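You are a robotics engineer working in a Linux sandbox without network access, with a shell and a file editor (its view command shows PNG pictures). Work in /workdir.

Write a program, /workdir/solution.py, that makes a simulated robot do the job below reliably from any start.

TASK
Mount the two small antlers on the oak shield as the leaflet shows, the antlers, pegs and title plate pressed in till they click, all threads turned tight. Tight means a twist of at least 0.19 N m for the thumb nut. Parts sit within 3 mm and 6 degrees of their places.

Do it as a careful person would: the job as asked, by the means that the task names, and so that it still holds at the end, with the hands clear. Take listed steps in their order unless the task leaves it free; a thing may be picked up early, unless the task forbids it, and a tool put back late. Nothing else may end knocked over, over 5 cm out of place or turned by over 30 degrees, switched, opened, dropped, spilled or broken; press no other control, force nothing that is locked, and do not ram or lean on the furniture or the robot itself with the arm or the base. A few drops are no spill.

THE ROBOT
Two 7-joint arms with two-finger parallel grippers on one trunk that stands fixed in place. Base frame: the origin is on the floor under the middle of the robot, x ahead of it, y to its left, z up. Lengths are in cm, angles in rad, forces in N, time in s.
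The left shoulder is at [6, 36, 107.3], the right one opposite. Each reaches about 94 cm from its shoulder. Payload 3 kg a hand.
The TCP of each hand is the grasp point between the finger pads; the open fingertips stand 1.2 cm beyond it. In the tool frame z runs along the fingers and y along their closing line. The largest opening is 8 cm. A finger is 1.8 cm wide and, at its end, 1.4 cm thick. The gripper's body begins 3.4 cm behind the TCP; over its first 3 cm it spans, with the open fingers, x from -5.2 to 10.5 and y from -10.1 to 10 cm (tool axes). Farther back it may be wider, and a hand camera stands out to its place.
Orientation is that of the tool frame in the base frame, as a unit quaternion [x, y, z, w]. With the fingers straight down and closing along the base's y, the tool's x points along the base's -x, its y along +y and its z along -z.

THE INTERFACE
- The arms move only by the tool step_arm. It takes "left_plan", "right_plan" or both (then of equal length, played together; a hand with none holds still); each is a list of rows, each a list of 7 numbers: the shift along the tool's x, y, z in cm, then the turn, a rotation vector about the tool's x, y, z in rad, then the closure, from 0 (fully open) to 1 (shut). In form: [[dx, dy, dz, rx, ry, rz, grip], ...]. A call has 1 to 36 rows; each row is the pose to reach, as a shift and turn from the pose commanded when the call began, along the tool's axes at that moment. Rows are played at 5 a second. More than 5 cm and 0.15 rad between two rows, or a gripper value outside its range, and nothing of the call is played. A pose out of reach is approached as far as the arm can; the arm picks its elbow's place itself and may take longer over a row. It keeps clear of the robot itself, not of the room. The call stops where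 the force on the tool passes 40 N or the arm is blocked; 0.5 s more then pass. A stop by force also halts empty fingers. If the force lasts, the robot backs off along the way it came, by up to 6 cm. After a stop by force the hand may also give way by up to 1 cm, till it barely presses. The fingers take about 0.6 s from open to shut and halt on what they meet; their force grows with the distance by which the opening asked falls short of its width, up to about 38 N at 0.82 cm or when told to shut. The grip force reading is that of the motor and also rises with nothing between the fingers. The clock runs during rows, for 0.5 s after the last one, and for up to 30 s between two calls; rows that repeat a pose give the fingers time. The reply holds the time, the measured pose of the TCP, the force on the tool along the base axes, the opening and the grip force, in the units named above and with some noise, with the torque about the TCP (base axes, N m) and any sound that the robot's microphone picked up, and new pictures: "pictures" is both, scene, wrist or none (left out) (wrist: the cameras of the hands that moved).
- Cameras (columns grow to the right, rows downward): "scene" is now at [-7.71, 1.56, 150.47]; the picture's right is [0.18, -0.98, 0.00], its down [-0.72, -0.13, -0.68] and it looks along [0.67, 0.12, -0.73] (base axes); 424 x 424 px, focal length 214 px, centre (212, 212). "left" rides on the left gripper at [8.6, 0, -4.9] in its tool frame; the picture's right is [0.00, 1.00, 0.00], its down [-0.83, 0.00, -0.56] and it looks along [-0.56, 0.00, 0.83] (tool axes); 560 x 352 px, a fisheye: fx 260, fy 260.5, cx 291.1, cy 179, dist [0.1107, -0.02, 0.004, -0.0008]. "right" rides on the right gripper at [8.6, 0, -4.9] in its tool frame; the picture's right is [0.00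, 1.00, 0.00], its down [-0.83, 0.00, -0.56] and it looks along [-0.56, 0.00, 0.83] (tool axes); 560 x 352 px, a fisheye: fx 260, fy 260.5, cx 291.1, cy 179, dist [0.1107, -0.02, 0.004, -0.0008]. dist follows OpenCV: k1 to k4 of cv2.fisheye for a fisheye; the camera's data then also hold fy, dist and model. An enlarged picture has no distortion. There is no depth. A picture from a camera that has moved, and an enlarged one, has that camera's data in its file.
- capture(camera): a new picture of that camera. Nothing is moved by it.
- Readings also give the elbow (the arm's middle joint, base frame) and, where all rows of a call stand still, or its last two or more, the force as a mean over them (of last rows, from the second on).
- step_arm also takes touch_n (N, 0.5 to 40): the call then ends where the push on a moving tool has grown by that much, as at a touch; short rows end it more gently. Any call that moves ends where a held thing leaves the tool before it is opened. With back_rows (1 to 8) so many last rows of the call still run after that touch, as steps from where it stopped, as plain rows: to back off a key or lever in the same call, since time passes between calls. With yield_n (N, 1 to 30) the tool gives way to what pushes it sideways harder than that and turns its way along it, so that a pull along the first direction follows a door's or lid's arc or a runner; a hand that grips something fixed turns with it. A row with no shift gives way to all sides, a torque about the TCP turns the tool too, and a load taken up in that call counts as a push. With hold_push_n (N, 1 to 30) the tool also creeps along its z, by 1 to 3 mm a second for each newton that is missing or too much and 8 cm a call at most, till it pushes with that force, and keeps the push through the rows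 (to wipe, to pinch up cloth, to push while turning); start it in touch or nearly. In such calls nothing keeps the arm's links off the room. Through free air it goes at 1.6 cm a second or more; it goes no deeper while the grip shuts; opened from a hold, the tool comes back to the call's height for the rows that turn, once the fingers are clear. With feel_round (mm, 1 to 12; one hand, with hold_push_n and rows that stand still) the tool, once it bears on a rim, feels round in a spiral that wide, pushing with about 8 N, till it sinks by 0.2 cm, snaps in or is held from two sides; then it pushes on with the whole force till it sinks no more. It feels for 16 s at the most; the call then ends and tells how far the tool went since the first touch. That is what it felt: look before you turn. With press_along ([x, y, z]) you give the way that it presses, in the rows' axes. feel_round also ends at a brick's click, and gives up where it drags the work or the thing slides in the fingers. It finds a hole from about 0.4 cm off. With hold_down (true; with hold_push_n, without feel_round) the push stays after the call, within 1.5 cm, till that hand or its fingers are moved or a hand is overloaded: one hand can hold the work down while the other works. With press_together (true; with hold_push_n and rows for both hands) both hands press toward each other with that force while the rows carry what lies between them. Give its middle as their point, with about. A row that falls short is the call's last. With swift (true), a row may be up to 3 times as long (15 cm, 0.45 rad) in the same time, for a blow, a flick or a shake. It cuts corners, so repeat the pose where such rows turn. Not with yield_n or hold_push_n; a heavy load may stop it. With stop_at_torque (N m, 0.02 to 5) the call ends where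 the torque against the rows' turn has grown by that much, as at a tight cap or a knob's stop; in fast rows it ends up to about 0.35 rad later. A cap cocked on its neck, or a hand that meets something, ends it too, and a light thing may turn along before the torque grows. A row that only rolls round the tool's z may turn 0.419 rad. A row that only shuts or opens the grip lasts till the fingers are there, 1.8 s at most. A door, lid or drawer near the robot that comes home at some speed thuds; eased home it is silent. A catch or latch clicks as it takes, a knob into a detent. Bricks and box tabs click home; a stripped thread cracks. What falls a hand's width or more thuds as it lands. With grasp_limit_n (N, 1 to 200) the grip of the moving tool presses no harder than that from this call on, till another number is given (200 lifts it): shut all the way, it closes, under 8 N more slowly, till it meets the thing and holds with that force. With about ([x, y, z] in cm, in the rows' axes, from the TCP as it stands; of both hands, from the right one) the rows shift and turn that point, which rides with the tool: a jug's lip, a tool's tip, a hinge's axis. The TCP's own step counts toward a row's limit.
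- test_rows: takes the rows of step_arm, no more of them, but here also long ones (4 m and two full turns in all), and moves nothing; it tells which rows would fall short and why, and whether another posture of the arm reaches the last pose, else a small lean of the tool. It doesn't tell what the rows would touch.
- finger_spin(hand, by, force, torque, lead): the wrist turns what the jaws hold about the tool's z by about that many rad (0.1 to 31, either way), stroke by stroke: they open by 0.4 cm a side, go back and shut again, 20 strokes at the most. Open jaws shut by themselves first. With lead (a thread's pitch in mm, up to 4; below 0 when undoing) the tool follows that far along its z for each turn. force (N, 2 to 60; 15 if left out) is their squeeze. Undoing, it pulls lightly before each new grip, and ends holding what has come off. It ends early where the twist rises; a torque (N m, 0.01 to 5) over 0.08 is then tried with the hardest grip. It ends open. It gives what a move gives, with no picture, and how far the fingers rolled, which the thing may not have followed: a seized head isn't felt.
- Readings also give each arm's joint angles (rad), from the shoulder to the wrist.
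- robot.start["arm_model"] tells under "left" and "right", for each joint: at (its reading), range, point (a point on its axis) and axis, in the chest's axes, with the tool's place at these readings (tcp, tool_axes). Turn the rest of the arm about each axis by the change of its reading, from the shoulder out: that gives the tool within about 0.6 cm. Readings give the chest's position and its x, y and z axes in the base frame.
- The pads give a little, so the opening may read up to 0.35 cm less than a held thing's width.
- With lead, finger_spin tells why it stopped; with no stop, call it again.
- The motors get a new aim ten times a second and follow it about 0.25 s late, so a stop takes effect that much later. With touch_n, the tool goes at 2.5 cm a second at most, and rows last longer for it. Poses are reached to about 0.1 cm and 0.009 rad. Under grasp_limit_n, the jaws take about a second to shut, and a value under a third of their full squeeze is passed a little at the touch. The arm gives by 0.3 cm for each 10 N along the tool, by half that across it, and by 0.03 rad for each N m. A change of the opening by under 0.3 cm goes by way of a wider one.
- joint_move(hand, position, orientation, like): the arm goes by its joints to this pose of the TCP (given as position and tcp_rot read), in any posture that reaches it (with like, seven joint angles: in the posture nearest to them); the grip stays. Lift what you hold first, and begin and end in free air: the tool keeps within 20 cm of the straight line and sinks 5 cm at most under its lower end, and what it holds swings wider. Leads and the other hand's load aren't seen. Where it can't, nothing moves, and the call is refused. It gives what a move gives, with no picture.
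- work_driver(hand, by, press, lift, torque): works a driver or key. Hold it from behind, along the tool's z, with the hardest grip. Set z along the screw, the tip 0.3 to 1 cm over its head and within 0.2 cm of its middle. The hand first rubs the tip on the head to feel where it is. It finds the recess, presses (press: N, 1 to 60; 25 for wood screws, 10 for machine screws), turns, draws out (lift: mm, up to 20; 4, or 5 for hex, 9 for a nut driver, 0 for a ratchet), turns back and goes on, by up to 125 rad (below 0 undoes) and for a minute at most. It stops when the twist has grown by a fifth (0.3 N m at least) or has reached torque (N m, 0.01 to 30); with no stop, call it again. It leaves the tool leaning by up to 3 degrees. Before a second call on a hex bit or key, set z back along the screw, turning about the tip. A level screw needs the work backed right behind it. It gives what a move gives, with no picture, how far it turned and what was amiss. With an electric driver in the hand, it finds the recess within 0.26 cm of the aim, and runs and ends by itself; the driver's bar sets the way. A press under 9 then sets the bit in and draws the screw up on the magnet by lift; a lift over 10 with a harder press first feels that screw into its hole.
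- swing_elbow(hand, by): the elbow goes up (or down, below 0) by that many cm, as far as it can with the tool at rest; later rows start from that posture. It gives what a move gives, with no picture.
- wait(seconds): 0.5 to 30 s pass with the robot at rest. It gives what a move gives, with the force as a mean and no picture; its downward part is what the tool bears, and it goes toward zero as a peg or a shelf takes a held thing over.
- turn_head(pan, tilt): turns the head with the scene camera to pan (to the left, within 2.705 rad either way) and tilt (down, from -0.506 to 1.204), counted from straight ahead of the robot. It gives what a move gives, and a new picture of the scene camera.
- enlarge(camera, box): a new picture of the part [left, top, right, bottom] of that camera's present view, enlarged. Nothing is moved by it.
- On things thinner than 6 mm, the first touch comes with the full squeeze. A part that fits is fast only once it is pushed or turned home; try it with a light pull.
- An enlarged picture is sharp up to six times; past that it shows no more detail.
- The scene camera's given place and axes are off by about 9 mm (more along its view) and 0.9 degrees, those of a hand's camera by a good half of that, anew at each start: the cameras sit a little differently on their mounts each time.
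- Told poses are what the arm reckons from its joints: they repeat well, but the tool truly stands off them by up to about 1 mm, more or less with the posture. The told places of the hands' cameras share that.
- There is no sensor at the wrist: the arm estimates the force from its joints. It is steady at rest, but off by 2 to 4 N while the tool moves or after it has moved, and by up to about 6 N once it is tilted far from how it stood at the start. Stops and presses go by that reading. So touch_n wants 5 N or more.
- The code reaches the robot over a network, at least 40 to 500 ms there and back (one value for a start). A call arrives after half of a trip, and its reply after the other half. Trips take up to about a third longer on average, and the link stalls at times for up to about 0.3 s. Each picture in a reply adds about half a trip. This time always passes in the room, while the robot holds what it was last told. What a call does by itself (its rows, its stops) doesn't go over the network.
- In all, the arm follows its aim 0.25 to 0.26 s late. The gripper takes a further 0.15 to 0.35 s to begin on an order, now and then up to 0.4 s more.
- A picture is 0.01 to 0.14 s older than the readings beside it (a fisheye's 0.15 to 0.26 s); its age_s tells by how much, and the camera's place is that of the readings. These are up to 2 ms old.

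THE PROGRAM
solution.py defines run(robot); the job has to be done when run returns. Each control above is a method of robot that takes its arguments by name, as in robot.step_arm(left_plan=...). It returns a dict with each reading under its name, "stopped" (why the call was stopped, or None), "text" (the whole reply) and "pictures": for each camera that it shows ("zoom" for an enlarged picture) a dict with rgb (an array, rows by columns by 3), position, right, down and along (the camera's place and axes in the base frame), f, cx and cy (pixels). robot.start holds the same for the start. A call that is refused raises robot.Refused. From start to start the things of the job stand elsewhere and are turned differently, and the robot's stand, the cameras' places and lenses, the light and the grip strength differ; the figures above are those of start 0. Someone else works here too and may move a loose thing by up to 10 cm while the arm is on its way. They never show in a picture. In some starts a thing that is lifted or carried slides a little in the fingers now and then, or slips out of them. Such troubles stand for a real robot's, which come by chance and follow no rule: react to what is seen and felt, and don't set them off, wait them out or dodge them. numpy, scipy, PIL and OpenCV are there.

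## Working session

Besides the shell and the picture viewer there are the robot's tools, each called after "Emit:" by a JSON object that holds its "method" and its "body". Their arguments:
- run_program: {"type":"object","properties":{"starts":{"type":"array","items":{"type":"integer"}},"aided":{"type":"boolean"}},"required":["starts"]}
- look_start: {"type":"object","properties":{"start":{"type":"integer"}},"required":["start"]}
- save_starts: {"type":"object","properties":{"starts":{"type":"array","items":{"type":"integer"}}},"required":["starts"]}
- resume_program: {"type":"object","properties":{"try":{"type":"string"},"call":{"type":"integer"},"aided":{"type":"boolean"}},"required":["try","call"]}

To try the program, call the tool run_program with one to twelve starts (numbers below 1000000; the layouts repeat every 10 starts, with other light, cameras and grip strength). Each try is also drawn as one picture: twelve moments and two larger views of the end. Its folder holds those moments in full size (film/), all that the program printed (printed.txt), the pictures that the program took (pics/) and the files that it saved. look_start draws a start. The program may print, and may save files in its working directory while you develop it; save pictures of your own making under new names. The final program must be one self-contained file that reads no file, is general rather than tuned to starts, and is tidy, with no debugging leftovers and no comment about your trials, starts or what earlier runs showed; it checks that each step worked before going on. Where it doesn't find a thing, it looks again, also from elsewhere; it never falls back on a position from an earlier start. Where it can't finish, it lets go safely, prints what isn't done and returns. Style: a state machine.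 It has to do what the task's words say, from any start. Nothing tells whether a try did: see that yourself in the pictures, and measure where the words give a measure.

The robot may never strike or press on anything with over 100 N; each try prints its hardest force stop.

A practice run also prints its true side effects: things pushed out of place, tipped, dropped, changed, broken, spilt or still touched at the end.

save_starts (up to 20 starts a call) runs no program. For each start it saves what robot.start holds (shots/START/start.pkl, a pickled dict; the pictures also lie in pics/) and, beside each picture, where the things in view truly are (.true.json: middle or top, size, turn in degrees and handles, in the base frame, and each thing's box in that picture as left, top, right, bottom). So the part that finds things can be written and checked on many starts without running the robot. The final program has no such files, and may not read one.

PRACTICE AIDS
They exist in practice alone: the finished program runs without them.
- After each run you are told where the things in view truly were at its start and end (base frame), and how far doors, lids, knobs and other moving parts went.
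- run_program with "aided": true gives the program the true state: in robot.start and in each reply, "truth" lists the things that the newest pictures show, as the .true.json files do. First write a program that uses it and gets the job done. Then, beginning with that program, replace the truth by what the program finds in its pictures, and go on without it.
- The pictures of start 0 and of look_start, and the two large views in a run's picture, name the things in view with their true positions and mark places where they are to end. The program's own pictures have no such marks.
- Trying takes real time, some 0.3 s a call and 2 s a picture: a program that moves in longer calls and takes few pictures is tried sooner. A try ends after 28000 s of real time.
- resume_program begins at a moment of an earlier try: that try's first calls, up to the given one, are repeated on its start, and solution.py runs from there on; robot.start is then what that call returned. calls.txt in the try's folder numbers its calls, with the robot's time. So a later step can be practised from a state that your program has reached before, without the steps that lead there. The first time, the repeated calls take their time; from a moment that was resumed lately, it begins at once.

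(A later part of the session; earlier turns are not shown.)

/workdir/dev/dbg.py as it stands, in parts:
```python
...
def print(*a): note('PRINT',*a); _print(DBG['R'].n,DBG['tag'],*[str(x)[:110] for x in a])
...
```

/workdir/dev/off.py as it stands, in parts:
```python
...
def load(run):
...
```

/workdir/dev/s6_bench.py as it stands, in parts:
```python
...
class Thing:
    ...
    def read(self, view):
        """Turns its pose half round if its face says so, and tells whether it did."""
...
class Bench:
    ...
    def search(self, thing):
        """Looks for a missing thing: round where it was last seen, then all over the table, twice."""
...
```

```bash
cd /workdir/runs; ls 027_start30; awk '$1>=120 && $1<=200' 027_start32/trace.txt | cut -c1-260 | grep -v "multi" | head -90
```

```text
calls.txt
film
film.png
log.pkl
pics
printed.txt
snap.pkl
solution.py
trace.txt
 120 == washer.check tries 0 t 230.6
 121       fit shield m0.94 s0.76 d [ 0.04  0.02 -0.  ] [ 0.1 -0.1 -0.1] err [-0.11 -0.06 -0.  ] tilt 0.1/0
 121       fit washer m1.00 s0.67 d [-0.    0.01 -0.03] [-0.4 -0.3  0. ] err [ 0.02 -0.06 -0.03] tilt 0.5/0
 121       fit washer m1.00 s0.69 d [-0.01  0.02 -0.83] [0. 0. 0.] err [ 0.01 -0.04  0.02] tilt 0.0/0
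 121 == washer.done tries 0 t None
 121 == washer.choose tries 0 t None
 121    plan left 0.8 w 2.5 at [62.68 -0.3  76.32] G [0.  0.  1.3] [ 0.  0. -1.]  spot None 0.9 s
 121 == washer.pick tries 0 t None
 123       fit washer m0.98 s0.97 d [ 0.01 -0.07  0.  ] [-0.1  0.1  0. ] err [-0.01 -0.07  0.02] tilt 0.1/0
 123       fit collar m0.98 s0.16 d [ 0.07 -0.1   0.01] [-0. -0.  0.] err [-0.04 -0.1   0.02] tilt 0.1/0
 123       fit collar m0.98 s0.98 d [ 0.05 -0.07  0.01] [-0.2  0.1  0. ] err [-0.02 -0.07  0.01] tilt 0.2/0
 123       fit nut m0.91 s1.00 d [-0.04 -0.07 -0.01] [ 0. -0. -0.] err [-0.11 -0.09  0.05] tilt 0.0/0
 123       fit peg m0.91 s1.00 d [-0.03 -0.03 -0.01] [-0.   0.2  0. ] err [-0.03  0.08 -0.05] tilt 0.1/0
 123       fit peg m0.90 s0.96 d [-0.01 -0.13  0.  ] [-0. -0.  0.] err [-0.12 -0.08 -0.01] tilt 0.0/0
 124     l {'touch_n': 8} [62.65 -0.33 81.15] w 3.55 F [-1.9 -0.5  0.3] Tz 0.12 
 125       fit washer m0.99 s0.97 d [ 0.   -0.06  0.01] [-0.2  0.1  0. ] err [-0.01 -0.13  0.03] tilt 0.3/0
 126     l {'touch_n': 8} [62.73 -0.41 77.62] w 3.55 F [-1.6 -0.8  0. ] Tz 0.01 
 127       fit washer m0.98 s0.97 d [0.02 0.01 0.  ] [-0.1  0.  -0. ] err [ 0.01 -0.13  0.03] tilt 0.4/0
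 128     l {'grasp_limit_n': 15} [62.72 -0.41 77.61] w 2.26 F [-1.5 -1.3 -0.2] Tz -0.11 
 128 == washer.insert tries 0 t 243.4
 130       fit washer m0.95 s0.71 d [ 0.01 -0.02  0.01] [-0.1 -0.  -0. ] err [ 0.05 -0.12  0.01] tilt 0.1/1
 130       fit shield m0.95 s0.43 d [0.   0.   0.01] [ 0.  -0.  -0.4] err [-0.11 -0.05  0.01] tilt 0.1/0
 133     l {'touch_n': 6} [77.55 18.49 80.62] w 2.26 F [-1.  -0.7 -0.3] Tz -0.13 
 134       fit washer m0.97 s0.40 d [-0.05  0.03 -0.01] [ 0.1  0.1 -0. ] err [ 0.02 -0.11  0.05] tilt 0.1/0
 134       fit shield m0.82 s0.43 d [-0.02  0.    0.01] [ 0.1 -0.  -0.1] err [-0.13 -0.05  0.01] tilt 0.1/0
 134 == washer.release tries 0 t None
 135     l {'grasp_limit_n': 200.0} [77.55 18.49 80.62] w 3.17 F [-0.8 -0.5 -0.2] Tz -0.08 
 136 == washer.check tries 0 t 256.7
 137       fit shield m0.97 s0.44 d [-0.02 -0.01 -0.01] [0.1 0.  0. ] err [-0.15 -0.05 -0.01] tilt 0.1/0
 137       fit washer m1.00 s0.67 d [-0.01  0.01 -0.03] [-0.5 -0.3  0. ] err [-0.02 -0.14 -0.03] tilt 0.6/0
 137       fit washer m1.00 s0.67 d [-0.02  0.02 -0.84] [-0.1 -0.   0. ] err [-0.03 -0.13  0.01] tilt 0.1/0
 137 == washer.done tries 0 t None
 137 == nut.choose tries 0 t None
 137    plan left 0.3 w 2.4 at [54.76 27.94 74.04] G [0.   0.   1.85] [ 0.  0. -1.]  spot None 1.8 s
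 137 == nut.pick tries 0 t None
 139       fit nut m0.94 s1.00 d [-0.02  0.02 -0.  ] [-0.  0. -0.] err [-0.06 -0.04  0.04] tilt 0.0/0
 140     l {'touch_n': 8} [54.81 27.93 79.39] w 3.46 F [-0.3 -0.1  0.8] Tz 0.08 
 141       fit nut m0.94 s1.00 d [ 0.03  0.01 -0.  ] [ 0.1  0.1 -0. ] err [-0.03 -0.03  0.04] tilt 0.1/0
 142     l {'touch_n': 8} [54.79 28.01 75.85] w 3.46 F [-0.2 -0.6 -0.2] Tz 0.18 
 143       fit nut m0.92 s1.00 d [ 0.05 -0.07  0.01] [-0. -0.  0.] err [ 0.02 -0.1   0.04] tilt 0.1/0
 144     l {'touch_n': 8} [54.79 27.89 75.87] w 3.46 F [-0.3 -0.4 -0.7] Tz 0.01 
 145     l {'grasp_limit_n': 20} [54.79 27.88 75.87] w 2.42 F [-0.1  0.3 -0.6] Tz -0.07 
 145 == nut.insert tries 0 t 270.1
 147       fit nut m0.89 s0.80 d [-0.07  0.03  0.01] [0.1 0.1 0. ] err [-0.08 -0.04 -0.  ] tilt 0.0/0
 147       fit shield m0.91 s0.67 d [ 0.02 -0.02  0.01] [-0.  -0.1  0.6] err [-0.12 -0.07  0.01] tilt 0.1/0
 150     l {'touch_n': 6} [76.52 30.86 82.16] w 2.4 F [-0.1  0.4 -0.4] Tz 0.02 
 151       fit nut m0.93 s0.80 d [-0.04  0.02  0.  ] [0.3 0.4 0. ] err [-0.09  0.01  0.04] tilt 0.6/0
 151       fit shield m0.83 s0.58 d [-0.06  0.04 -0.  ] [ 0.  -0.1  0.2] err [-0.17 -0.13 -0.  ] tilt 0.1/0
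 151 == nut.release tries 0 t None
 152     l {'grasp_limit_n': 200.0} [76.53 30.81 82.19] w 3.1 F [-0.1 -0.7  0.4] Tz 0.07 
 153 == nut.check tries 0 t 282.4
 154       fit shield m0.94 s0.77 d [ 0.01 -0.02  0.  ] [ 0.  -0.1 -0.1] err [-0.16 -0.15  0.  ] tilt 0.1/0
 154       fit nut m0.98 s1.00 d [0.03 0.01 0.02] [ 0.2  0.8 -0. ] err [-0.1  -0.04  0.02] tilt 0.9/0
 154       fit nut m0.98 s1.00 d [ 0.03  0.01 -0.3 ] [ 0.1  0.6 -0. ] err [-0.11 -0.03  0.05] tilt 0.6/0
 154 == nut.screw tries 0 t None
 156       fit shield m0.93 s0.76 d [0.02 0.01 0.01] [ 0.  -0.1  0.1] err [-0.14 -0.13  0.01] tilt 0.1/0
 157     l {'touch_n': 8} [76.39 30.89 82.2 ] w 3.6 F [ 0.5 -1.   0. ] Tz 0.04 
 158     l {'by': 15.0, 'force': 20, 'torque': 0.25, 'lead': 1.0} [76.35 30.89 82.  ] w 3.74 F [-0.9 -1.2 -0.4] Tz -0.02 fingers rolled: 14.992 | strokes: 6
 159       fit shield m0.77 s0.48 d [-0.08 -0.03  0.02] [-0.  -0.  -0.6] err [-0.11 -0.06  0.02] tilt 0.0/0
 160     l {'touch_n': 8} [76.3  30.81 81.92] w 3.65 F [-1.  -1.2 -0.4] Tz 0.03 
 161     l {'touch_n': 8} [76.42 30.71 82.04] w 3.65 F [-0.3 -0.8 -0.5] Tz -0.05 
 162     l {'touch_n': 8} [76.31 30.81 82.04] w 3.65 F [-0.1 -1.  -0.1] Tz 0.04 
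 163     l {'by': 15.0, 'force': 20, 'torque': 0.25, 'lead': 1.0} [76.2  30.86 81.88] w 3.74 F [-0.9 -0.5  0.1] Tz -0.24 fingers rolled: 14.992 | strokes: 6
 164       fit shield m0.76 s0.46 d [-0.04 -0.06  0.01] [ 0.  -0.   0.2] err [-0.04 -0.13  0.01] tilt 0.0/0
 165     l {'touch_n': 8} [76.27 30.71 81.87] w 3.65 F [ 0.   0.2 -0.3] Tz -0.02 
 166     l {'touch_n': 8} [76.32 30.88 81.92] w 3.65 F [-0.7 -0.6 -0.4] Tz -0.04 
 167     l {'touch_n': 8} [76.27 30.75 81.85] w 3.65 F [ 0.  -0.8 -0.3] Tz -0.07 
 168     l {'by': 15.0, 'force': 20, 'torque': 0.25, 'lead': 1.0} [76.19 30.88 81.8 ] w 3.72 F [ 0.2 -1.8  0.8] Tz -0.24 fingers rolled: 8.203 | strokes: 6 | stopped: the twist at the wrist rose to the torque asked for
 169       fit shield m0.81 s0.58 d [-0.04 -0.07  0.03] [ 0.  -0.   0.9] err [-0.08 -0.19  0.03] tilt 0.1/0
 170     l {'touch_n': 8} [76.13 30.79 81.87] w 3.6 F [ 0.  -1.  -0.1] Tz -0.03 
 171     l {'by': 2.0, 'force': 20, 'torque': 0.25, 'lead': 1.0} [76.09 30.85 81.92] w 3.86 F [ 0.4 -0.7  1.4] Tz -0.23 fingers rolled: 2.007 | strokes: 4
 172       fit shield m0.84 s0.58 d [0.   0.07 0.03] [-0.1  0.   0. ] err [ 0.02 -0.02  0.03] tilt 0.1/0
 173     l {'touch_n': 8} [76.18 30.83 81.92] w 3.55 F [-0.9  0.3 -0.4] Tz -0.09 
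 174     l {'by': 15.0, 'force': 20, 'torque': 0.25, 'lead': 1.0} [76.1  30.79 81.99] w 3.72 F [ 0.5 -1.3  0.8] Tz -0.06 fingers rolled: 12.392 | strokes: 8
 175       fit shield m0.83 s0.46 d [-0.09 -0.08  0.02] [ 0.   0.  -0.1] err [-0.07 -0.11  0.02] tilt 0.0/0
 176     l {'touch_n': 8} [76.1  30.79 82.01] w 3.62 F [-0.3  0.1 -0.2] Tz -0.16 
 177     l {'touch_n': 8} [76.04 30.79 81.91] w 3.62 F [ 0.3 -0.8  0.6] Tz 0.0 
 178     l {'touch_n': 8} [76.07 30.69 82.01] w 3.62 F [ 0.3 -0.6  0.4] Tz -0.01 
 179     l {'by': 15.0, 'force': 20, 'torque': 0.25, 'lead': 1.0} [76.01 30.84 82.05] w 3.72 F [ 0.4 -0.4 -1.1] Tz -0.18 fingers rolled: 5.079 | strokes: 7 | stopped: the twist at the wrist rose to the torque asked for
 180       fit shield m0.76 s0.59 d [-0.05  0.02  0.01] [-0.  -0.   0.4] err [-0.02 -0.08  0.01] tilt 0.0/0
 181     l {'touch_n': 8} [76.03 30.84 82.09] w 3.62 F [-0.2 -0.2  1. ] Tz 0.02 
 182     l {'by': 2.0, 'force': 20, 'torque': 0.25, 'lead': 1.0} [75.88 30.85 82.14] w 3.77 F [-0.4 -1.   0.5] Tz 0.02 fingers rolled: 2.007 | strokes: 3
 183       fit shield m0.77 s0.63 d [-0.04 -0.01  0.02] [-0.  -0.  -0.1] err [-0.06 -0.1   0.02] tilt 0.0/0
 184     l {'touch_n': 8} [75.98 30.79 82.13] w 3.58 F [ 0.4 -1.8  0.5] Tz -0.02 
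 185     l {'by': 15.0, 'force': 20, 'torque': 0.25, 'lead': 1.0} [75.82 30.93 82.21] w 3.72 F [-0.1 -0.5 -0.3] Tz 0.04 fingers rolled: 4.608 | strokes: 8 | stopped: the twist at the wrist rose to the torque asked for
 186       fit shield m0.78 s0.55 d [-0.07 -0.    0.01] [ 0.  -0.   0.8] err [-0.03 -0.2   0.01] tilt 0.0/0
 187     l {'touch_n': 8} [75.78 30.86 82.14] w 3.62 F [-0.1 -1.7  0.6] Tz -0.1 
 188     l {'by': 2.0, 'force': 20, 'torque': 0.25, 'lead': 1.0} [75.58 30.9  82.17] w 3.67 F [ 0.7 -1.   0.4] Tz -0.13 fingers rolled: 2.007 | strokes: 2
 188 PRINT screw: the nut does not come tight
 188 == nut.recover tries 1 t 708.9
```

View /workdir/runs/027_start31/film.png

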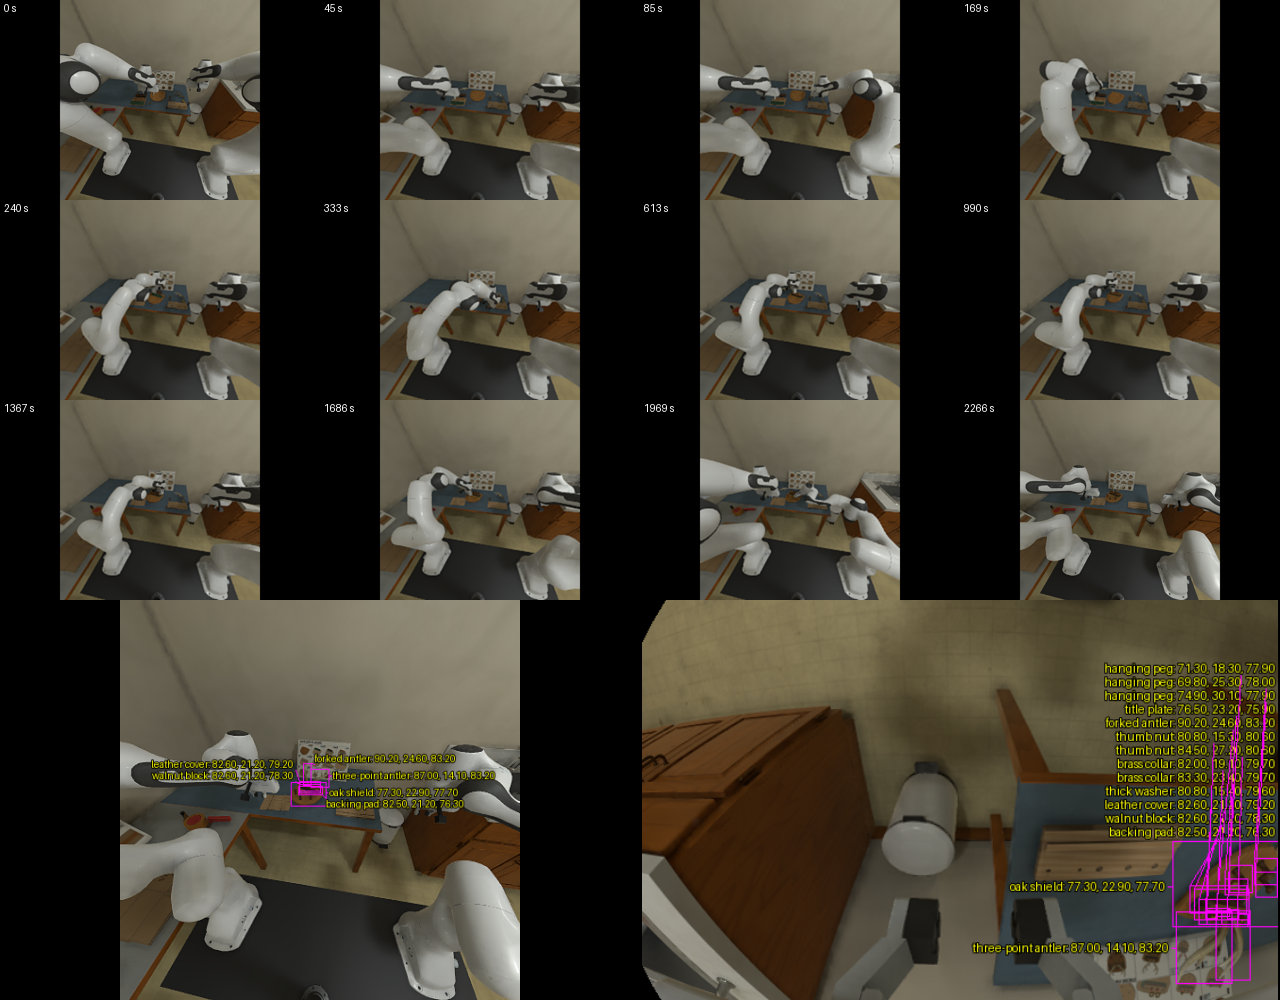

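```bash
cd /workdir/runs; for s in 30 31 33 34; do echo "--- $s"; grep -E "'by'|PRINT screw|nut.done" 027_start$s/trace.txt | sed -e "s/'force': 20, 'torque': 0.25, 'lead': 1.0//" -e 's/stopped: the twist at the wrist rose to the torque asked for/TIGHT/' | cut -c1-190; done; grep -n -E "^ *(168|171|174) " 027_start32/calls.txt | cut -c1-400
```

```text
--- 30
 317     l {'by': 15.0, } [64.04 20.58 81.81] w 3.74 F [ 0.7 -0.5  0. ] Tz 0.02 fingers rolled: 14.992 | strokes: 6
 321     l {'by': 15.0, } [64.02 20.61 81.52] w 3.76 F [ 0.2 -0.6 -0.1] Tz -0.11 fingers rolled: 14.992 | strokes: 6
 326     l {'by': 15.0, } [63.89 20.62 81.63] w 3.74 F [ 1.3  0.3 -0.6] Tz -0.04 fingers rolled: 9.774 | strokes: 8 | TIGHT
 329     l {'by': 2.0, } [63.85 20.63 81.76] w 3.84 F [-0.6 -1.   0.9] Tz -0.14 fingers rolled: 2.007 | strokes: 2
 332     l {'by': 15.0, } [63.94 20.99 81.85] w 3.84 F [-0.7  0.6 -0.6] Tz 0.1 fingers rolled: 3.159 | strokes: 9
 336     l {'by': 15.0, } [63.79 20.78 81.98] w 3.82 F [ 0.4  0.5 -0.6] Tz 0.02 fingers rolled: 14.992 | strokes: 6
 340     l {'by': 15.0, } [63.95 20.82 81.98] w 3.74 F [ 0.7 -0.2  0. ] Tz -0.01 fingers rolled: 1.641 | strokes: 3 | TIGHT
 343     l {'by': 2.0, } [63.94 20.78 82.03] w 3.78 F [0.9 0.3 0.5] Tz -0.04 fingers rolled: 2.007 | strokes: 4
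 346     l {'by': 15.0, } [63.84 20.81 82.12] w 3.72 F [-0.2 -0.7  0. ] Tz 0.12 fingers rolled: 14.992 | strokes: 6
 346 PRINT screw: the nut does not come tight
 373     l {'by': 15.0, } [64.7  20.44 82.23] w 3.72 F [0.3 0.  0.3] Tz -0.16 fingers rolled: 14.992 | strokes: 6
 377     l {'by': 15.0, } [64.84 20.44 82.12] w 3.74 F [-0.6 -0.2  1.3] Tz -0.04 fingers rolled: 1.641 | strokes: 3 | TIGHT
 380     l {'by': 2.0, } [64.77 20.49 82.13] w 3.67 F [ 0.5  0.3 -0.1] Tz -0.39 fingers rolled: 2.007 | strokes: 2
 384     l {'by': 15.0, } [64.66 20.54 82.26] w 3.72 F [-0.8  1.4  0. ] Tz -0.02 fingers rolled: 14.992 | strokes: 6
 388     l {'by': 15.0, } [64.68 20.44 82.19] w 3.72 F [0.7 0.8 0.6] Tz -0.09 fingers rolled: 10.437 | strokes: 7 | TIGHT
 391     l {'by': 2.0, } [64.76 20.51 82.15] w 3.65 F [1.5 0.4 0.9] Tz -0.1 fingers rolled: 2.007 | strokes: 3
 394     l {'by': 15.0, } [64.59 20.47 82.29] w 3.72 F [0.2 0.5 0.2] Tz -0.11 fingers rolled: 12.374 | strokes: 8 | TIGHT
 397     l {'by': 2.0, } [64.69 20.48 82.1 ] w 3.63 F [0.1 0.7 0.5] Tz 0.01 fingers rolled: 2.007 | strokes: 2
 400     l {'by': 15.0, } [64.31 20.44 82.32] w 3.63 F [-0.4  0.3 -1. ] Tz -0.05 fingers rolled: 14.992 | strokes: 7
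 400 PRINT screw: the nut does not come tight
 427     l {'by': 15.0, } [65.61 20.52 82.14] w 3.72 F [ 1.3 -0.1 -0.2] Tz -0.07 fingers rolled: 1.641 | strokes: 3 | TIGHT
 430     l {'by': 2.0, } [65.59 20.37 82.16] w 3.67 F [1.3 0.4 0.8] Tz -0.04 fingers rolled: 2.007 | strokes: 3
 433     l {'by': 15.0, } [65.47 20.34 82.16] w 3.72 F [0.  0.  0.7] Tz -0.01 fingers rolled: 14.992 | strokes: 6
 437     l {'by': 15.0, } [65.48 20.35 82.16] w 3.72 F [ 0.5 -0.8 -0.8] Tz 0.01 fingers rolled: 14.992 | strokes: 6
 442     l {'by': 15.0, } [65.45 20.32 82.21] w 3.65 F [0.9 0.4 1.1] Tz -0.25 fingers rolled: 14.992 | strokes: 7
 446     l {'by': 15.0, } [65.38 20.35 82.22] w 3.72 F [0.6 1.1 1.1] Tz -0.07 fingers rolled: 14.992 | strokes: 6
 452     l {'by': 15.0, } [65.47 20.23 82.16] w 3.67 F [-1.  -0.4 -0.5] Tz -0.02 fingers rolled: 4.992 | strokes: 4 | TIGHT
 455     l {'by': 2.0, } [65.52 20.32 82.12] w 3.61 F [0.1 0.2 1.8] Tz 0.04 fingers rolled: 1.658 | strokes: 3 | TIGHT
 457 == nut.done tries 16 t None
--- 31
 192     l {'by': 15.0, } [82.56 23.71 81.96] w 3.84 F [-0.2 -0.3 -0.8] Tz 0.05 fingers rolled: 14.992 | strokes: 6
 196     l {'by': 15.0, } [82.62 23.66 81.7 ] w 3.74 F [ 0.   1.2 -0.7] Tz 0.2 fingers rolled: 14.992 | strokes: 6
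 200     l {'by': 15.0, } [82.72 23.77 81.57] w 3.74 F [-0.7  1.1 -0.7] Tz 0.16 fingers rolled: 12.601 | strokes: 7 | TIGHT
 203     l {'by': 2.0, } [82.58 23.82 81.71] w 3.78 F [ 0.8  0.9 -0.8] Tz 0.15 fingers rolled: 2.007 | strokes: 3
 206     l {'by': 15.0, } [82.64 23.88 81.67] w 3.65 F [ 0.6  0.9 -1. ] Tz 0.09 fingers rolled: 1.082 | strokes: 2 | TIGHT
 209     l {'by': 2.0, } [82.69 23.85 81.66] w 3.7 F [ 0.   1.  -1.4] Tz 0.19 fingers rolled: 2.007 | strokes: 3
 212     l {'by': 15.0, } [82.75 23.79 81.6 ] w 3.65 F [ 0.8 -0.6 -0.4] Tz 0.21 fingers rolled: 0.035 | strokes: 2 | TIGHT
 215     l {'by': 2.0, } [82.66 23.82 81.64] w 3.7 F [ 1.   0.2 -0.6] Tz 0.21 fingers rolled: 2.007 | strokes: 3
 219     l {'by': 15.0, } [82.68 23.93 81.65] w 3.72 F [-0.9 -1.1 -0.3] Tz 0.17 fingers rolled: 4.974 | strokes: 5 | TIGHT
 219 PRINT screw: the nut does not come tight
 246     l {'by': 15.0, } [83.74 26.54 82.06] w 3.63 F [ 0.5  0.7 -0.4] Tz 0.19 fingers rolled: 13.265 | strokes: 7 | TIGHT
 257     l {'by': 2.0, } [83.7  26.35 82.02] w 3.67 F [ 0.7 -1.5 -0.8] Tz 0.1 fingers rolled: 2.007 | strokes: 2
 260     l {'by': 15.0, } [83.85 26.43 82.1 ] w 3.63 F [ 0.7 -0.2 -0.6] Tz 0.22 fingers rolled: 1.082 | strokes: 2 | TIGHT
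 263     l {'by': 2.0, } [83.86 26.47 82.07] w 3.65 F [-0.1  0.4 -0.7] Tz 0.17 fingers rolled: 2.007 | strokes: 2
 266     l {'by': 15.0, } [84.03 26.47 82.08] w 3.63 F [0.7 1.4 1.3] Tz 0.05 fingers rolled: 13.666 | strokes: 7 | TIGHT
 270     l {'by': 2.0, } [83.96 26.51 82.12] w 3.65 F [ 0.4 -0.7 -0.9] Tz 0.1 fingers rolled: 1.449 | strokes: 2 | TIGHT
 272 == nut.done tries 2 t None
 312     l {'by': 15.0, } [81.22 14.38 81.87] w 3.76 F [0.3 1.2 0.1] Tz 0.06 fingers rolled: 14.992 | strokes: 6
 316     l {'by': 15.0, } [81.09 14.44 81.68] w 3.76 F [ 0.5 -1.4 -1.1] Tz 0.42 fingers rolled: 14.992 | strokes: 6
 320     l {'by': 15.0, } [81.06 14.4  81.61] w 3.7 F [ 0.9 -0.2 -0.8] Tz 0.11 fingers rolled: 7.784 | strokes: 6 | TIGHT
 323     l {'by': 2.0, } [81.12 14.54 81.69] w 3.82 F [ 1.3  0.4 -0.9] Tz 0.17 fingers rolled: 2.007 | strokes: 3
 326     l {'by': 15.0, } [81.18 14.55 81.58] w 3.8 F [ 1.1 -0.6  0.2] Tz 0.11 fingers rolled: 6.981 | strokes: 9 | TIGHT
 329     l {'by': 2.0, } [81.14 14.58 81.71] w 3.82 F [ 0.  -0.8 -0.1] Tz 0.05 fingers rolled: 2.007 | strokes: 3
 332     l {'by': 15.0, } [81.16 14.7  81.7 ] w 3.78 F [ 1.5 -0.1 -0.8] Tz 0.28 fingers rolled: 1.641 | strokes: 3 | TIGHT
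 335     l {'by': 2.0, } [81.12 14.61 81.7 ] w 3.76 F [ 0.8 -0.1  0. ] Tz 0.25 fingers rolled: 1.78 | strokes: 3 | TIGHT
 337 == nut.done tries 1 t None
--- 33
 178     l {'by': 15.0, } [77.29 35.4  81.99] w 3.74 F [1.1 0.8 1. ] Tz -0.02 fingers rolled: 14.992 | strokes: 6
 182     l {'by': 15.0, } [77.3  35.43 81.66] w 3.74 F [0.6 1.5 0.2] Tz -0.08 fingers rolled: 14.992 | strokes: 6
 187     l {'by': 15.0, } [77.29 35.4  81.53] w 3.72 F [ 2.4 -0.4  1.8] Tz 0.02 fingers rolled: 8.884 | strokes: 8 | TIGHT
 190     l {'by': 2.0, } [77.25 35.4  81.73] w 3.82 F [2.4 0.1 0.5] Tz -0.05 fingers rolled: 2.007 | strokes: 3
 195     l {'by': 15.0, } [77.19 35.49 81.75] w 3.8 F [3.3 0.9 3. ] Tz -0.01 fingers rolled: 14.992 | strokes: 7
 200     l {'by': 15.0, } [77.37 35.4  81.78] w 3.77 F [ 2.1 -0.6  1. ] Tz -0.12 fingers rolled: 2.112 | strokes: 3 | TIGHT
 204     l {'by': 2.0, } [77.24 35.33 81.73] w 3.83 F [ 2.4 -0.8  0.4] Tz -0.12 fingers rolled: 2.007 | strokes: 2
 207     l {'by': 15.0, } [77.45 35.51 81.72] w 3.82 F [3.6 1.4 1.8] Tz 0.01 fingers rolled: 2.304 | strokes: 5 | TIGHT
 212     l {'by': 2.0, } [77.5  35.53 81.79] w 3.74 F [2.  0.2 0.9] Tz -0.13 fingers rolled: 1.763 | strokes: 3 | TIGHT
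 214 == nut.done tries 0 t None
 237     l {'by': 15.0, } [76.69 23.08 81.98] w 3.85 F [2.  1.6 1.2] Tz -0.16 fingers rolled: 14.992 | strokes: 6
 241     l {'by': 15.0, } [76.79 23.14 81.75] w 3.74 F [ 3.3 -0.3  0.3] Tz -0.12 fingers rolled: 14.992 | strokes: 6
 245     l {'by': 15.0, } [76.82 23.1  81.65] w 3.72 F [2.8 0.8 1. ] Tz 0.0 fingers rolled: 8.884 | strokes: 8 | TIGHT
 248     l {'by': 2.0, } [76.79 23.14 81.79] w 3.8 F [ 2.3 -0.1  1.5] Tz -0.13 fingers rolled: 2.007 | strokes: 2
 251     l {'by': 15.0, } [76.67 23.   81.69] w 3.82 F [ 0.9 -0.9  0.8] Tz -0.16 fingers rolled: 14.992 | strokes: 6
 256     l {'by': 15.0, } [76.78 23.04 81.67] w 3.87 F [2.9 1.8 0.6] Tz -0.1 fingers rolled: 10.926 | strokes: 7 | TIGHT
 259     l {'by': 2.0, } [76.77 23.05 81.77] w 3.87 F [ 3.6 -0.3  1.2] Tz -0.1 fingers rolled: 0.838 | strokes: 2 | TIGHT
 261 == nut.done tries 0 t None
--- 34
 159     l {'by': 15.0, } [80.76 16.59 81.89] w 3.83 F [ 0.7 -0.3  0.5] Tz 0.01 fingers rolled: 14.992 | strokes: 6
 163     l {'by': 15.0, } [80.63 16.54 81.59] w 3.83 F [-0.1 -1.  -0.1] Tz 0.06 fingers rolled: 14.992 | strokes: 6
 169     l {'by': 15.0, } [80.56 16.47 81.56] w 3.87 F [0.8 1.1 0.7] Tz 0.18 fingers rolled: 8.604 | strokes: 5 | TIGHT
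 172     l {'by': 2.0, } [80.69 16.53 81.71] w 3.74 F [-0.2  0.2 -0.3] Tz 0.09 fingers rolled: 0.035 | strokes: 2 | TIGHT
 174 == nut.done tries 0 t None
 198     l {'by': 15.0, } [68.24 18.06 81.93] w 3.74 F [-0.1 -0.1 -1.5] Tz 0.04 fingers rolled: 14.992 | strokes: 6
 202     l {'by': 15.0, } [68.14 18.06 81.69] w 3.74 F [-0.2  0.5 -0.8] Tz -0.03 fingers rolled: 14.992 | strokes: 6
 206     l {'by': 15.0, } [67.97 18.12 81.69] w 3.8 F [-1.9 -0.3  0.3] Tz -0.04 fingers rolled: 7.959 | strokes: 6 | TIGHT
 209     l {'by': 2.0, } [68.04 18.11 81.75] w 3.83 F [ 0.7 -0.9  0.2] Tz -0.05 fingers rolled: 2.007 | strokes: 3
 212     l {'by': 15.0, } [67.8  18.11 81.93] w 3.73 F [-2.   0.3 -0.9] Tz 0.09 fingers rolled: 7.767 | strokes: 9 | TIGHT
 215     l {'by': 2.0, } [67.79 18.13 81.96] w 3.73 F [-1.6 -0.6 -0.1] Tz 0.0 fingers rolled: 1.78 | strokes: 3 | TIGHT
 217 == nut.done tries 0 t None
168:168 458.4 s finger_spin
171:171 488.8 s finger_spin
174:174 561.2 s finger_spin
```

```bash
cd /workdir/dev; cat > t19.py <<'EOF'
import pickle,sys,re,numpy as np
for run in sys.argv[1:]:
    log=pickle.load(open(f'/workdir/runs/{run}/log.pkl','rb')); tr=open(f'/workdir/runs/{run}/trace.txt').read().split('\n')
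    spins={int(l.split()[0]):l for l in tr if "'by'" in l}
    ev=[(n,'spin',l) for n,l in spins.items()]+[(e['n'],'pic',e) for e in log if 'screw' in e['tag']]
    out=[]; at=None
    for n,k,e in sorted(ev,key=lambda x:x[0]):
        if k=='spin':
            at=np.array([float(x) for x in re.search(r'\} \[(.*?)\]',e).group(1).split()])
            out.append(f"[{float(re.search('rolled: ([-0-9.]+)',e).group(1)):.1f}/{re.search('strokes: ([0-9]+)',e).group(1)}{'T' if 'rose' in e else ''}]")
        else:
            N=[t for t in e['truth'] if t['name']=='thumb nut' and t['centre'][2]>79]
            S=[t for t in e['truth'] if t['name']=='oak shield']
            if N:
                t=min(N,key=lambda t:np.linalg.norm(np.array(t['centre'])-(at if at is not None else 0)))
                out.append(f"{t['yaw']-(S[0]['yaw'] if S else 0):.0f}@{t['centre'][2]:.2f}")
    print(run,' '.join(out))
print(t)
EOF
python3 t19.py 027_start30 027_start31 027_start32 027_start33 027_start34
```

```text
027_start30 -184@81.10 [15.0/6] 37@80.80 [15.0/6] -106@80.60 [9.8/8T] -205@80.50 [2.0/2] -206@80.50 [3.2/9] -207@80.50 [15.0/6] -209@80.50 [1.6/3T] -209@80.50 [2.0/4] -210@80.50 [15.0/6] -211@80.50 [15.0/6] -212@80.50 [1.6/3T] -213@80.50 [2.0/2] -213@80.50 [15.0/6] -213@80.50 [10.4/7T] -215@80.50 [2.0/3] -215@80.50 [12.4/8T] -216@80.50 [2.0/2] -216@80.50 [15.0/7] -217@80.50 [1.6/3T] -217@80.50 [2.0/3] -217@80.50 [15.0/6] -218@80.50 [15.0/6] -219@80.50 [15.0/7] -220@80.50 [15.0/6] -221@80.50 [5.0/4T] -221@80.50 [1.7/3T] -220@80.50
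027_start31 262@81.10 [15.0/6] 131@80.80 [15.0/6] -12@80.60 [12.6/7T] 236@80.50 [2.0/3] 235@80.50 [1.1/2T] 235@80.50 [2.0/3] 234@80.50 [0.0/2T] 234@80.50 [2.0/3] 233@80.50 [5.0/5T] 232@80.60 [13.3/7T] 231@80.60 231@80.60 231@80.60 231@80.60 231@80.60 [2.0/2] 232@80.60 [1.1/2T] 231@80.60 [2.0/2] 231@80.60 [13.7/7T] 229@80.60 [1.4/2T] 229@80.60 229@80.60 [15.0/6] -26@80.90 [15.0/6] 190@80.70 [7.8/6T] 90@80.60 [2.0/3] 89@80.60 [7.0/9T] 86@80.60 [2.0/3] 86@80.60 [1.6/3T] 85@80.60 [1.8/3T] 85@80.60
027_start32 67@81.10 [15.0/6] -68@80.80 [15.0/6] 147@80.60 [8.2/6T] 46@80.50 [2.0/4] 45@80.50 [12.4/8] 42@80.50 [5.1/7T] 41@80.50 [2.0/3] 40@80.50 [4.6/8T] 39@80.50 [2.0/2]
027_start33 227@81.10 [15.0/6] 87@80.80 [15.0/6] -57@80.60 [8.9/8T] 204@80.50 [2.0/3] 204@80.50 [15.0/7] 201@80.50 [2.1/3T] 201@80.50 [2.0/2] 201@80.50 [2.3/5T] 198@80.50 [1.8/3T] 198@80.50 198@80.50 [15.0/6] 223@80.80 [15.0/6] 78@80.60 [8.9/8T] -13@80.50 [2.0/2] -13@80.50 [15.0/6] -15@80.50 [10.9/7T] -16@80.50 [0.8/2T] -16@80.50
027_start34 -219@81.10 [15.0/6] 0@80.80 [15.0/6] -139@80.60 [8.6/5T] -238@80.50 [0.0/2T] -240@80.50 -240@80.50 [15.0/6] -122@80.80 [15.0/6] -266@80.60 [8.0/6T] -10@80.50 [2.0/3] -11@80.50 [7.8/9T] -13@80.50 [1.8/3T] -14@80.50
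{'name': 'thumb nut', 'centre': [67.8, 18.1, 80.5], 'size': [2.5, 2.4, 1.6], 'yaw': 158.0, 'tilt': 0, 'foot_top_z': [79.7, 81.3]}
```

```bash
cd /workdir; sed -n 160,170p runs/027_start34/calls.txt; cat > solution.py <<'EOF'
import numpy as np
def run(robot):
    def nut():
        r=robot.capture(camera='left'); T=r['truth']
        n=[t for t in T if t['name']=='thumb nut' and t['centre'][2]>79][0]; s=[t for t in T if t['name']=='oak shield']
        return n['yaw'], s[0]['yaw'] if s else None
    def rows(rz,g,n=4): return [[0,0,0,0,0,rz*min(1,(k+1)/2),g] for k in range(n)]
    print(nut())
    r=robot.finger_spin(hand='left',by=7.0,force=20,torque=0.25,lead=1.0); print(r['text'][-330:].replace('\n',' | ')); print(nut())
    r=robot.step_arm(left_plan=rows(0,0.55,2))
    r=robot.step_arm(left_plan=[[0,0,0,0,0,-0.4*k,0.55] for k in (1,2,3)]+[[0,0,0,0,0,-1.2,0.55]]*2)
    r=robot.step_arm(left_plan=rows(0,1.0),grasp_limit_n=200); print('grip',r['left_width'],r['left_gripper_force'],r['left_ft_torque'],r['left_joint angles'][6])
    out=[]
    for k in range(22):
        r=robot.step_arm(left_plan=rows(0.1,1.0,5)); out.append(f"{r['left_joint angles'][6]:.3f} T{r['left_ft_torque'][2]:.2f} {nut()}")
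    print('; '.join(out)); out=[]
    for k in range(8):
        r=robot.step_arm(left_plan=rows(-0.05,1.0,5)); out.append(f"{r['left_joint angles'][6]:.3f} T{r['left_ft_torque'][2]:.2f} {nut()}")
    print('BACK','; '.join(out))
    r=robot.step_arm(left_plan=rows(0,0.55,3)); print('open',r['left_ft_torque'])
    for f,t in ((20,0.25),(40,0.25),(60,0.35),(60,0.6)):
        r=robot.finger_spin(hand='left',by=3.0,force=f,torque=t,lead=1.0)
        print(f,t,[l for l in r['text'].split('\n') if not l.startswith(('left_','right_','chest','head'))],nut())
EOF
```

```text
160 359.5 s capture
161 364.2 s step_arm
162 365.2 s step_arm
163 418.8 s finger_spin
164 419.0 s capture
165 423.7 s step_arm
166 424.8 s step_arm
167 425.9 s step_arm
168 427.0 s step_arm
169 467.8 s finger_spin
170 468.0 s capture
```

Emit:
{"method": "resume_program", "body": {"try": "027_start34", "call": 168, "aided": true}}

```text
start 34: the program ran to its end; ended at 585 s after 75 calls; force stops 0; side effects: none; picture: runs/028_start34/film.png
truly, at the start (base frame, cm): oak shield middle [75.2, 22.7, 77.5], turned 173.0 degrees; backing pad middle [58.6, 48.5, 75.8], turned -90.0 degrees; walnut block middle [76.7, 48.4, 75.7], turned -99.0 degrees; leather cover middle [67.6, 48.5, 75.8], turned -90.0 degrees; thick washer middle [63.5, 3.2, 76.5], turned 179.0 degrees; thick washer middle [63.4, -2.6, 76.5], turned 179.0 degrees; brass collar middle [63.2, -9.3, 76.6], turned 179.0 degrees; brass collar middle [63.1, -16.1, 76.6], turned 179.0 degrees; thumb nut middle [93.3, 24.7, 74.8], turned -96.0 degrees; thumb nut middle [76.3, -11.5, 74.8], turned -134.0 degrees; forked antler middle [91.3, 48.3, 74.9], turned -172.0 degrees; three-point antler middle [87.3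, -10.3, 74.8], turned -8.0 degrees; title plate middle [68.9, -14.7, 75.6], turned -91.0 degrees; hanging peg middle [92.8, 12.1, 76.9], turned -25.0 degrees; hanging peg middle [55.4, -4.8, 76.9], turned 154.0 degrees; hanging peg middle [61.4, -22.8, 76.9], turned -119.0 degrees
truly, at the end (base frame, cm): oak shield middle [75.0, 22.7, 77.5], turned 171.0 degrees; backing pad middle [74.1, 17.4, 76.2], turned -9.0 degrees; walnut block middle [74.2, 17.4, 78.2], turned 171.0 degrees; leather cover middle [74.2, 17.4, 79.1], turned -9.0 degrees; thick washer middle [80.3, 16.4, 79.5], turned -159.0 degrees; thick washer middle [68.0, 18.3, 79.5], turned -114.0 degrees; brass collar middle [63.2, -9.3, 76.6], turned 179.0 degrees; brass collar middle [63.1, -16.1, 76.6], turned 179.0 degrees; thumb nut middle [93.3, 24.7, 74.8], turned -96.0 degrees; thumb nut middle [80.3, 16.4, 80.5], turned -86.0 degrees; forked antler middle [91.3, 48.3, 74.9], turned -172.0 degrees; three-point antler middle [87.3, -10.3, 74.8], turned -8.0 degrees; title plate middle [68.9, -14.7, 75.6], turned -91.0 degrees; hanging peg middle [92.8, 12.1, 76.9], turned -25.0 degrees; hanging peg middle [55.4, -4.8, 76.9], turned 154.0 degrees; hanging peg middle [61.4, -22.8, 76.9], turned -119.0 degrees
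(34.0, 173.0)
3, 0.1, -0.11] | right_width: 7.99 | right_gripper_force: 0.1 | right_joint angles: [-0.225, -0.555, 0.223, 2.702, 0.136, 0.986, -0.112] | right_elbow: [-3.21, -32.0, 138.41] | chest position: [0.01, 0.01, 107.3] | chest axes: [[1.0, 0.0, 0.0], [0.0, 1.0, 0.0], [0.0, 0.0, 1.0]] | head pan, tilt: [0.209, 0.726] | fingers rolled: 6.999 | strokes: 4
(-6.0, 173.0)
grip 2.38 39.2 [-0.05, -0.03, -0.02] -0.284
-0.379 T-0.02 (-11.0, 173.0); -0.469 T0.17 (-17.0, 173.0); -0.562 T0.11 (-23.0, 173.0); -0.651 T0.00 (-28.0, 173.0); -0.745 T-0.12 (-34.0, 173.0); -0.843 T0.04 (-39.0, 173.0); -0.935 T0.07 (-45.0, 173.0); -1.026 T0.02 (-49.0, 173.0); -1.119 T0.01 (-50.0, 173.0); -1.210 T0.08 (-54.0, 173.0); -1.304 T0.07 (-60.0, 173.0); -1.398 T0.16 (-65.0, 173.0); -1.489 T0.13 (-69.0, 172.0); -1.585 T0.36 (-74.0, 172.0); -1.672 T0.27 (-79.0, 172.0); -1.763 T0.27 (-83.0, 171.0); -1.857 T0.18 (-84.0, 171.0); -1.951 T0.42 (-85.0, 171.0); -2.053 T0.19 (-85.0, 171.0); -2.147 T-0.03 (-85.0, 171.0); -2.243 T-0.23 (-85.0, 171.0); -2.332 T0.34 (-85.0, 171.0)
BACK -2.293 T-0.07 (-85.0, 171.0); -2.246 T-0.31 (-83.0, 171.0); -2.203 T-0.24 (-80.0, 171.0); -2.155 T-0.08 (-78.0, 171.0); -2.112 T-0.11 (-75.0, 171.0); -2.063 T-0.17 (-72.0, 172.0); -2.016 T-0.06 (-69.0, 172.0); -1.969 T-0.19 (-66.0, 172.0)
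open [0.15, -0.05, 0.01]
20 0.25 ['time: 538.6', 'fingers rolled: 0.035', 'strokes: 2', 'stopped: the twist at the wrist rose to the torque asked for'] (-71.0, 172.0)
40 0.25 ['time: 551.3', 'fingers rolled: 0.035', 'strokes: 2', 'stopped: the twist at the wrist rose to the torque asked for'] (-73.0, 172.0)
60 0.35 ['time: 564.5', 'fingers rolled: 0.017', 'strokes: 2', 'stopped: the twist at the wrist rose to the torque asked for'] (-78.0, 172.0)
60 0.6 ['time: 584.7', 'fingers rolled: 3.002', 'strokes: 2'] (-86.0, 171.0)
```

```bash
cd /workdir/runs; awk '$1>=305 && $1<=346' 027_start33/trace.txt | cut -c1-250 | grep -v "multi" | head -60; cd ../dev; cat lg.py | head -30
```

```text
 305       fit plate m1.00 s1.00 d [-0.    0.02  0.  ] [-0.1 -0.2 -0.1] err [-0.06  0.17  0.06] tilt 0.5/0
 306     l {'grasp_limit_n': 30} [88.21 15.76 76.24] w 2.34 F [2.8 2.1 2.4] Tz -0.44 
 306 == plate.hand_over tries 0 t 1311.7
 309       fit plate m1.00 s0.75 d [-0.05  0.08 -0.22] [-0.8  0.4  0.1] err [0.02 0.06 0.02] tilt 101.1/100
 311     r {'touch_n': 8} [ 69.18 -14.97  87.98] w 3.52 F [ 0.8 -1.2 -2. ] Tz 0.11 
 312       fit plate m1.00 s0.85 d [-0.01 -0.17 -0.14] [ 0.5 -0.   0. ] err [ 0.01 -0.11 -0.12] tilt 100.7/100
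 313     r {'touch_n': 8} [ 68.94 -11.66  86.  ] w 3.52 F [ 3.  -2.1 -0.9] Tz 0.22 
 314       fit plate m1.00 s0.90 d [-0.02 -0.33 -0.18] [ 1.1 -0.1  0.1] err [-0.01 -0.44 -0.3 ] tilt 99.6/100
 315     r {'touch_n': 8} [68.72 -9.27 84.54] w 3.52 F [ 1.1 -1.2 -1.5] Tz 0.1 
 316     r {'grasp_limit_n': 30} [68.81 -9.27 84.58] w 2.34 F [ 1.9 -0.3 -3.6] Tz -0.14 
 317     l {'grasp_limit_n': 200.0} [69.15 -7.12 87.3 ] w 3.54 F [5.6 1.3 1.6] Tz -0.54 
 318 == plate.go_on tries 1 t 1345.3
 319       fit plate m1.00 s1.00 d [-0.   -0.01 -0.03] [ 0.7 -0.  -0. ] err [ 0.1  -0.45 -0.33] tilt 98.9/100
 319    plan right 5.2 w 2.4 at [ 68.81 -10.29  84.4 ] G [-0.18  0.    1.01] [ 0.27 -0.    0.96] HAND spot [64.71 -9.57 89.19] 1.5 s
 319 == plate.hand_over tries 1 t None
 322       fit plate m1.00 s1.00 d [ 0.01 -0.   -0.05] [1.  0.4 0.2] err [ 0.19 -0.26 -0.49] tilt 81.0/84
 324     l {} [57.71  5.7  93.04] w 7.98 F [5.9 2.2 1.8] Tz -0.85 left hand out of reach, approached as far as the arm can: row 5 (row 5: joint 5, 7 at its end (1 is at the shoulder); short by 0.6 cm and 0.052 rad)
 325     l {} [57.76  5.67 92.88] w 7.98 F [5.  0.8 3.1] Tz -0.69 left hand out of reach, approached as far as the arm can: row 1 (row 1: joint 5, 7 at its end (1 is at the shoulder); short by 1.3 cm and 0.052 rad)
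 326     l {} [57.75  5.66 92.89] w 7.98 F [5.6 0.5 2.9] Tz -0.75 left hand out of reach, approached as far as the arm can: row 1 (row 1: joint 5, 7 at its end (1 is at the shoulder); short by 1.1 cm and 0.052 rad)
 327     l {'touch_n': 8} [58.61  4.02 92.56] w 7.98 F [5.5 0.5 3. ] Tz -0.78 left hand out of reach, approached as far as the arm can: row 5 (row 5: joint 5, 7 at its end (1 is at the shoulder); short by 0.6 cm and 0.017 rad)
 328     l {'touch_n': 8} [59.25  2.76 92.28] w 7.98 F [5.6 1.8 3.2] Tz -0.86 left hand out of reach, approached as far as the arm can: row 4 (row 4: joint 5, 7 at its end (1 is at the shoulder); short by 0.6 cm and 0.017 rad)
 329     l {'touch_n': 8} [59.57  1.9  92.14] w 7.98 F [5.3 1.3 2.1] Tz -0.81 left hand out of reach, approached as far as the arm can: row 3 (row 3: joint 5, 7 at its end (1 is at the shoulder); short by 0.6 cm and 0.017 rad)
 330     l {'grasp_limit_n': 200.0} [59.57  1.91 92.14] w 7.98 F [5.4 1.4 3.1] Tz -0.85 
 331 PRINT hand_over: the hand is held up
 331 == plate.recover tries 3 t 1377.7
 331 == plate.go_on tries 3 t 1377.7
 332       fit plate m1.00 s1.00 d [ 0.   -0.   -0.03] [0.6 0.3 0.1] err [ 0.1  -0.27 -0.43] tilt 80.3/84
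 332    plan right 5.1 w 2.4 at [64.64 -9.53 89.13] G [-0.26  0.    1.04] [ 0.3  -0.    0.95] HAND spot [64.71 -9.58 89.06] 1.6 s
 332 == plate.hand_over tries 3 t None
 336       fit plate m1.00 s1.00 d [-0.    0.    0.02] [-0.5 -0.2 -0.1] err [ 0.12 -0.29 -0.48] tilt 82.2/85
 338     l {} [57.94  5.88 93.18] w 7.98 F [ 6.  -0.2  1.6] Tz -0.78 left hand out of reach, approached as far as the arm can: row 5 (row 5: joint 5, 7 at its end (1 is at the shoulder); short by 0.6 cm and 0.052 rad)
 339     l {} [58.08  5.83 93.1 ] w 7.98 F [ 4.7  0.2 -0.2] Tz -0.67 left hand out of reach, approached as far as the arm can: row 1 (row 1: joint 5, 7 at its end (1 is at the shoulder); short by 1.8 cm and 0.07 rad)
 340     l {} [58.11  5.78 92.96] w 7.98 F [5.8 1.7 1.8] Tz -0.76 left hand out of reach, approached as far as the arm can: row 1 (row 1: joint 5, 7 at its end (1 is at the shoulder); short by 1.7 cm and 0.07 rad)
 341     l {'touch_n': 8} [58.71  4.54 92.64] w 7.98 F [5.7 2.  2.2] Tz -0.81 left hand out of reach, approached as far as the arm can: row 4 (row 4: joint 5, 7 at its end (1 is at the shoulder); short by 0.6 cm and 0.017 rad)
 342     l {'touch_n': 8} [59.33  3.26 92.38] w 7.98 F [5.4 1.1 2.7] Tz -0.76 left hand out of reach, approached as far as the arm can: row 4 (row 4: joint 5, 7 at its end (1 is at the shoulder); short by 0.6 cm and 0.017 rad)
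 343     l {'touch_n': 8} [59.74  2.44 92.13] w 7.98 F [ 5.6 -0.1  2.6] Tz -0.65 left hand out of reach, approached as far as the arm can: row 3 (row 3: joint 5, 7 at its end (1 is at the shoulder); short by 0.6 cm and 0.017 rad)
 344     l {'grasp_limit_n': 200.0} [59.74  2.44 92.13] w 7.98 F [6.1 0.4 2.3] Tz -0.71 
 345 PRINT hand_over: the hand is held up
 345 == plate.recover tries 5 t 1409.0
 345 == plate.go_on tries 5 t 1409.0
 346       fit plate m1.00 s1.00 d [ 0.   -0.   -0.01] [0.1 0.1 0. ] err [ 0.12 -0.29 -0.48] tilt 82.1/85
 346    plan right 5.1 w 2.4 at [64.76 -9.56 89.1 ] G [-0.24  0.    1.03] [ 0.29 -0.    0.96] HAND spot [64.71 -9.57 89.09] 1.4 s
 346 == plate.hand_over tries 5 t None
"""load a debug log"""
from off import *
def getlog(run):
    log=pickle.load(open(f'/workdir/runs/{run}/log.pkl','rb')); S=pickle.load(open(f'/workdir/runs/{run}/snap.pkl','rb')); cams={'left':Camera(),'right':Camera()}
    if S:
        for h,c in zip(cams,S[min(S)]['cams']): cams[h].fix,cams[h].table,cams[h].rise=(*c,0.0)[:3]
    def view(e):
        p=dict(e['pic']); p['rgb']=cv2.imdecode(p['rgb'],1); v=View(p,cams[e['hand']],e['width'],[(SHAPES[k],T) for k,T in e.get('load',[])]); v.e=e; return v
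    return log,S,cams,view
if __name__=='__main__':
    log,S,cams,view=getlog(sys.argv[1]); a,b=int(sys.argv[2]),int(sys.argv[3]); cols=int(sys.argv[4]) if len(sys.argv)>4 else 3; z=float(sys.argv[5]) if len(sys.argv)>5 else 1
    ims=[]
    for e in log:
        if a<=e['n']<=b:
            v=view(e); last={}
            for f in e['fits']:
                if f[0] not in last or f[3]>last[f[0]][3] : last[f[0]]=f
            im=draw(v,[(SHAPES[k],f[2]) for k,f in last.items()],zoom=z)
            cv2.putText(im,f"{e['n']} {e['tag']}",(4,16),0,.55,(255,255,0),1); ims.append(im)
    while len(ims)%cols: ims.append(0*ims[0])
    cv2.imwrite('/workdir/pics/a.png',np.vstack([np.hstack(ims[i:i+cols]) for i in range(0,len(ims),cols)])[...,::-1])
```

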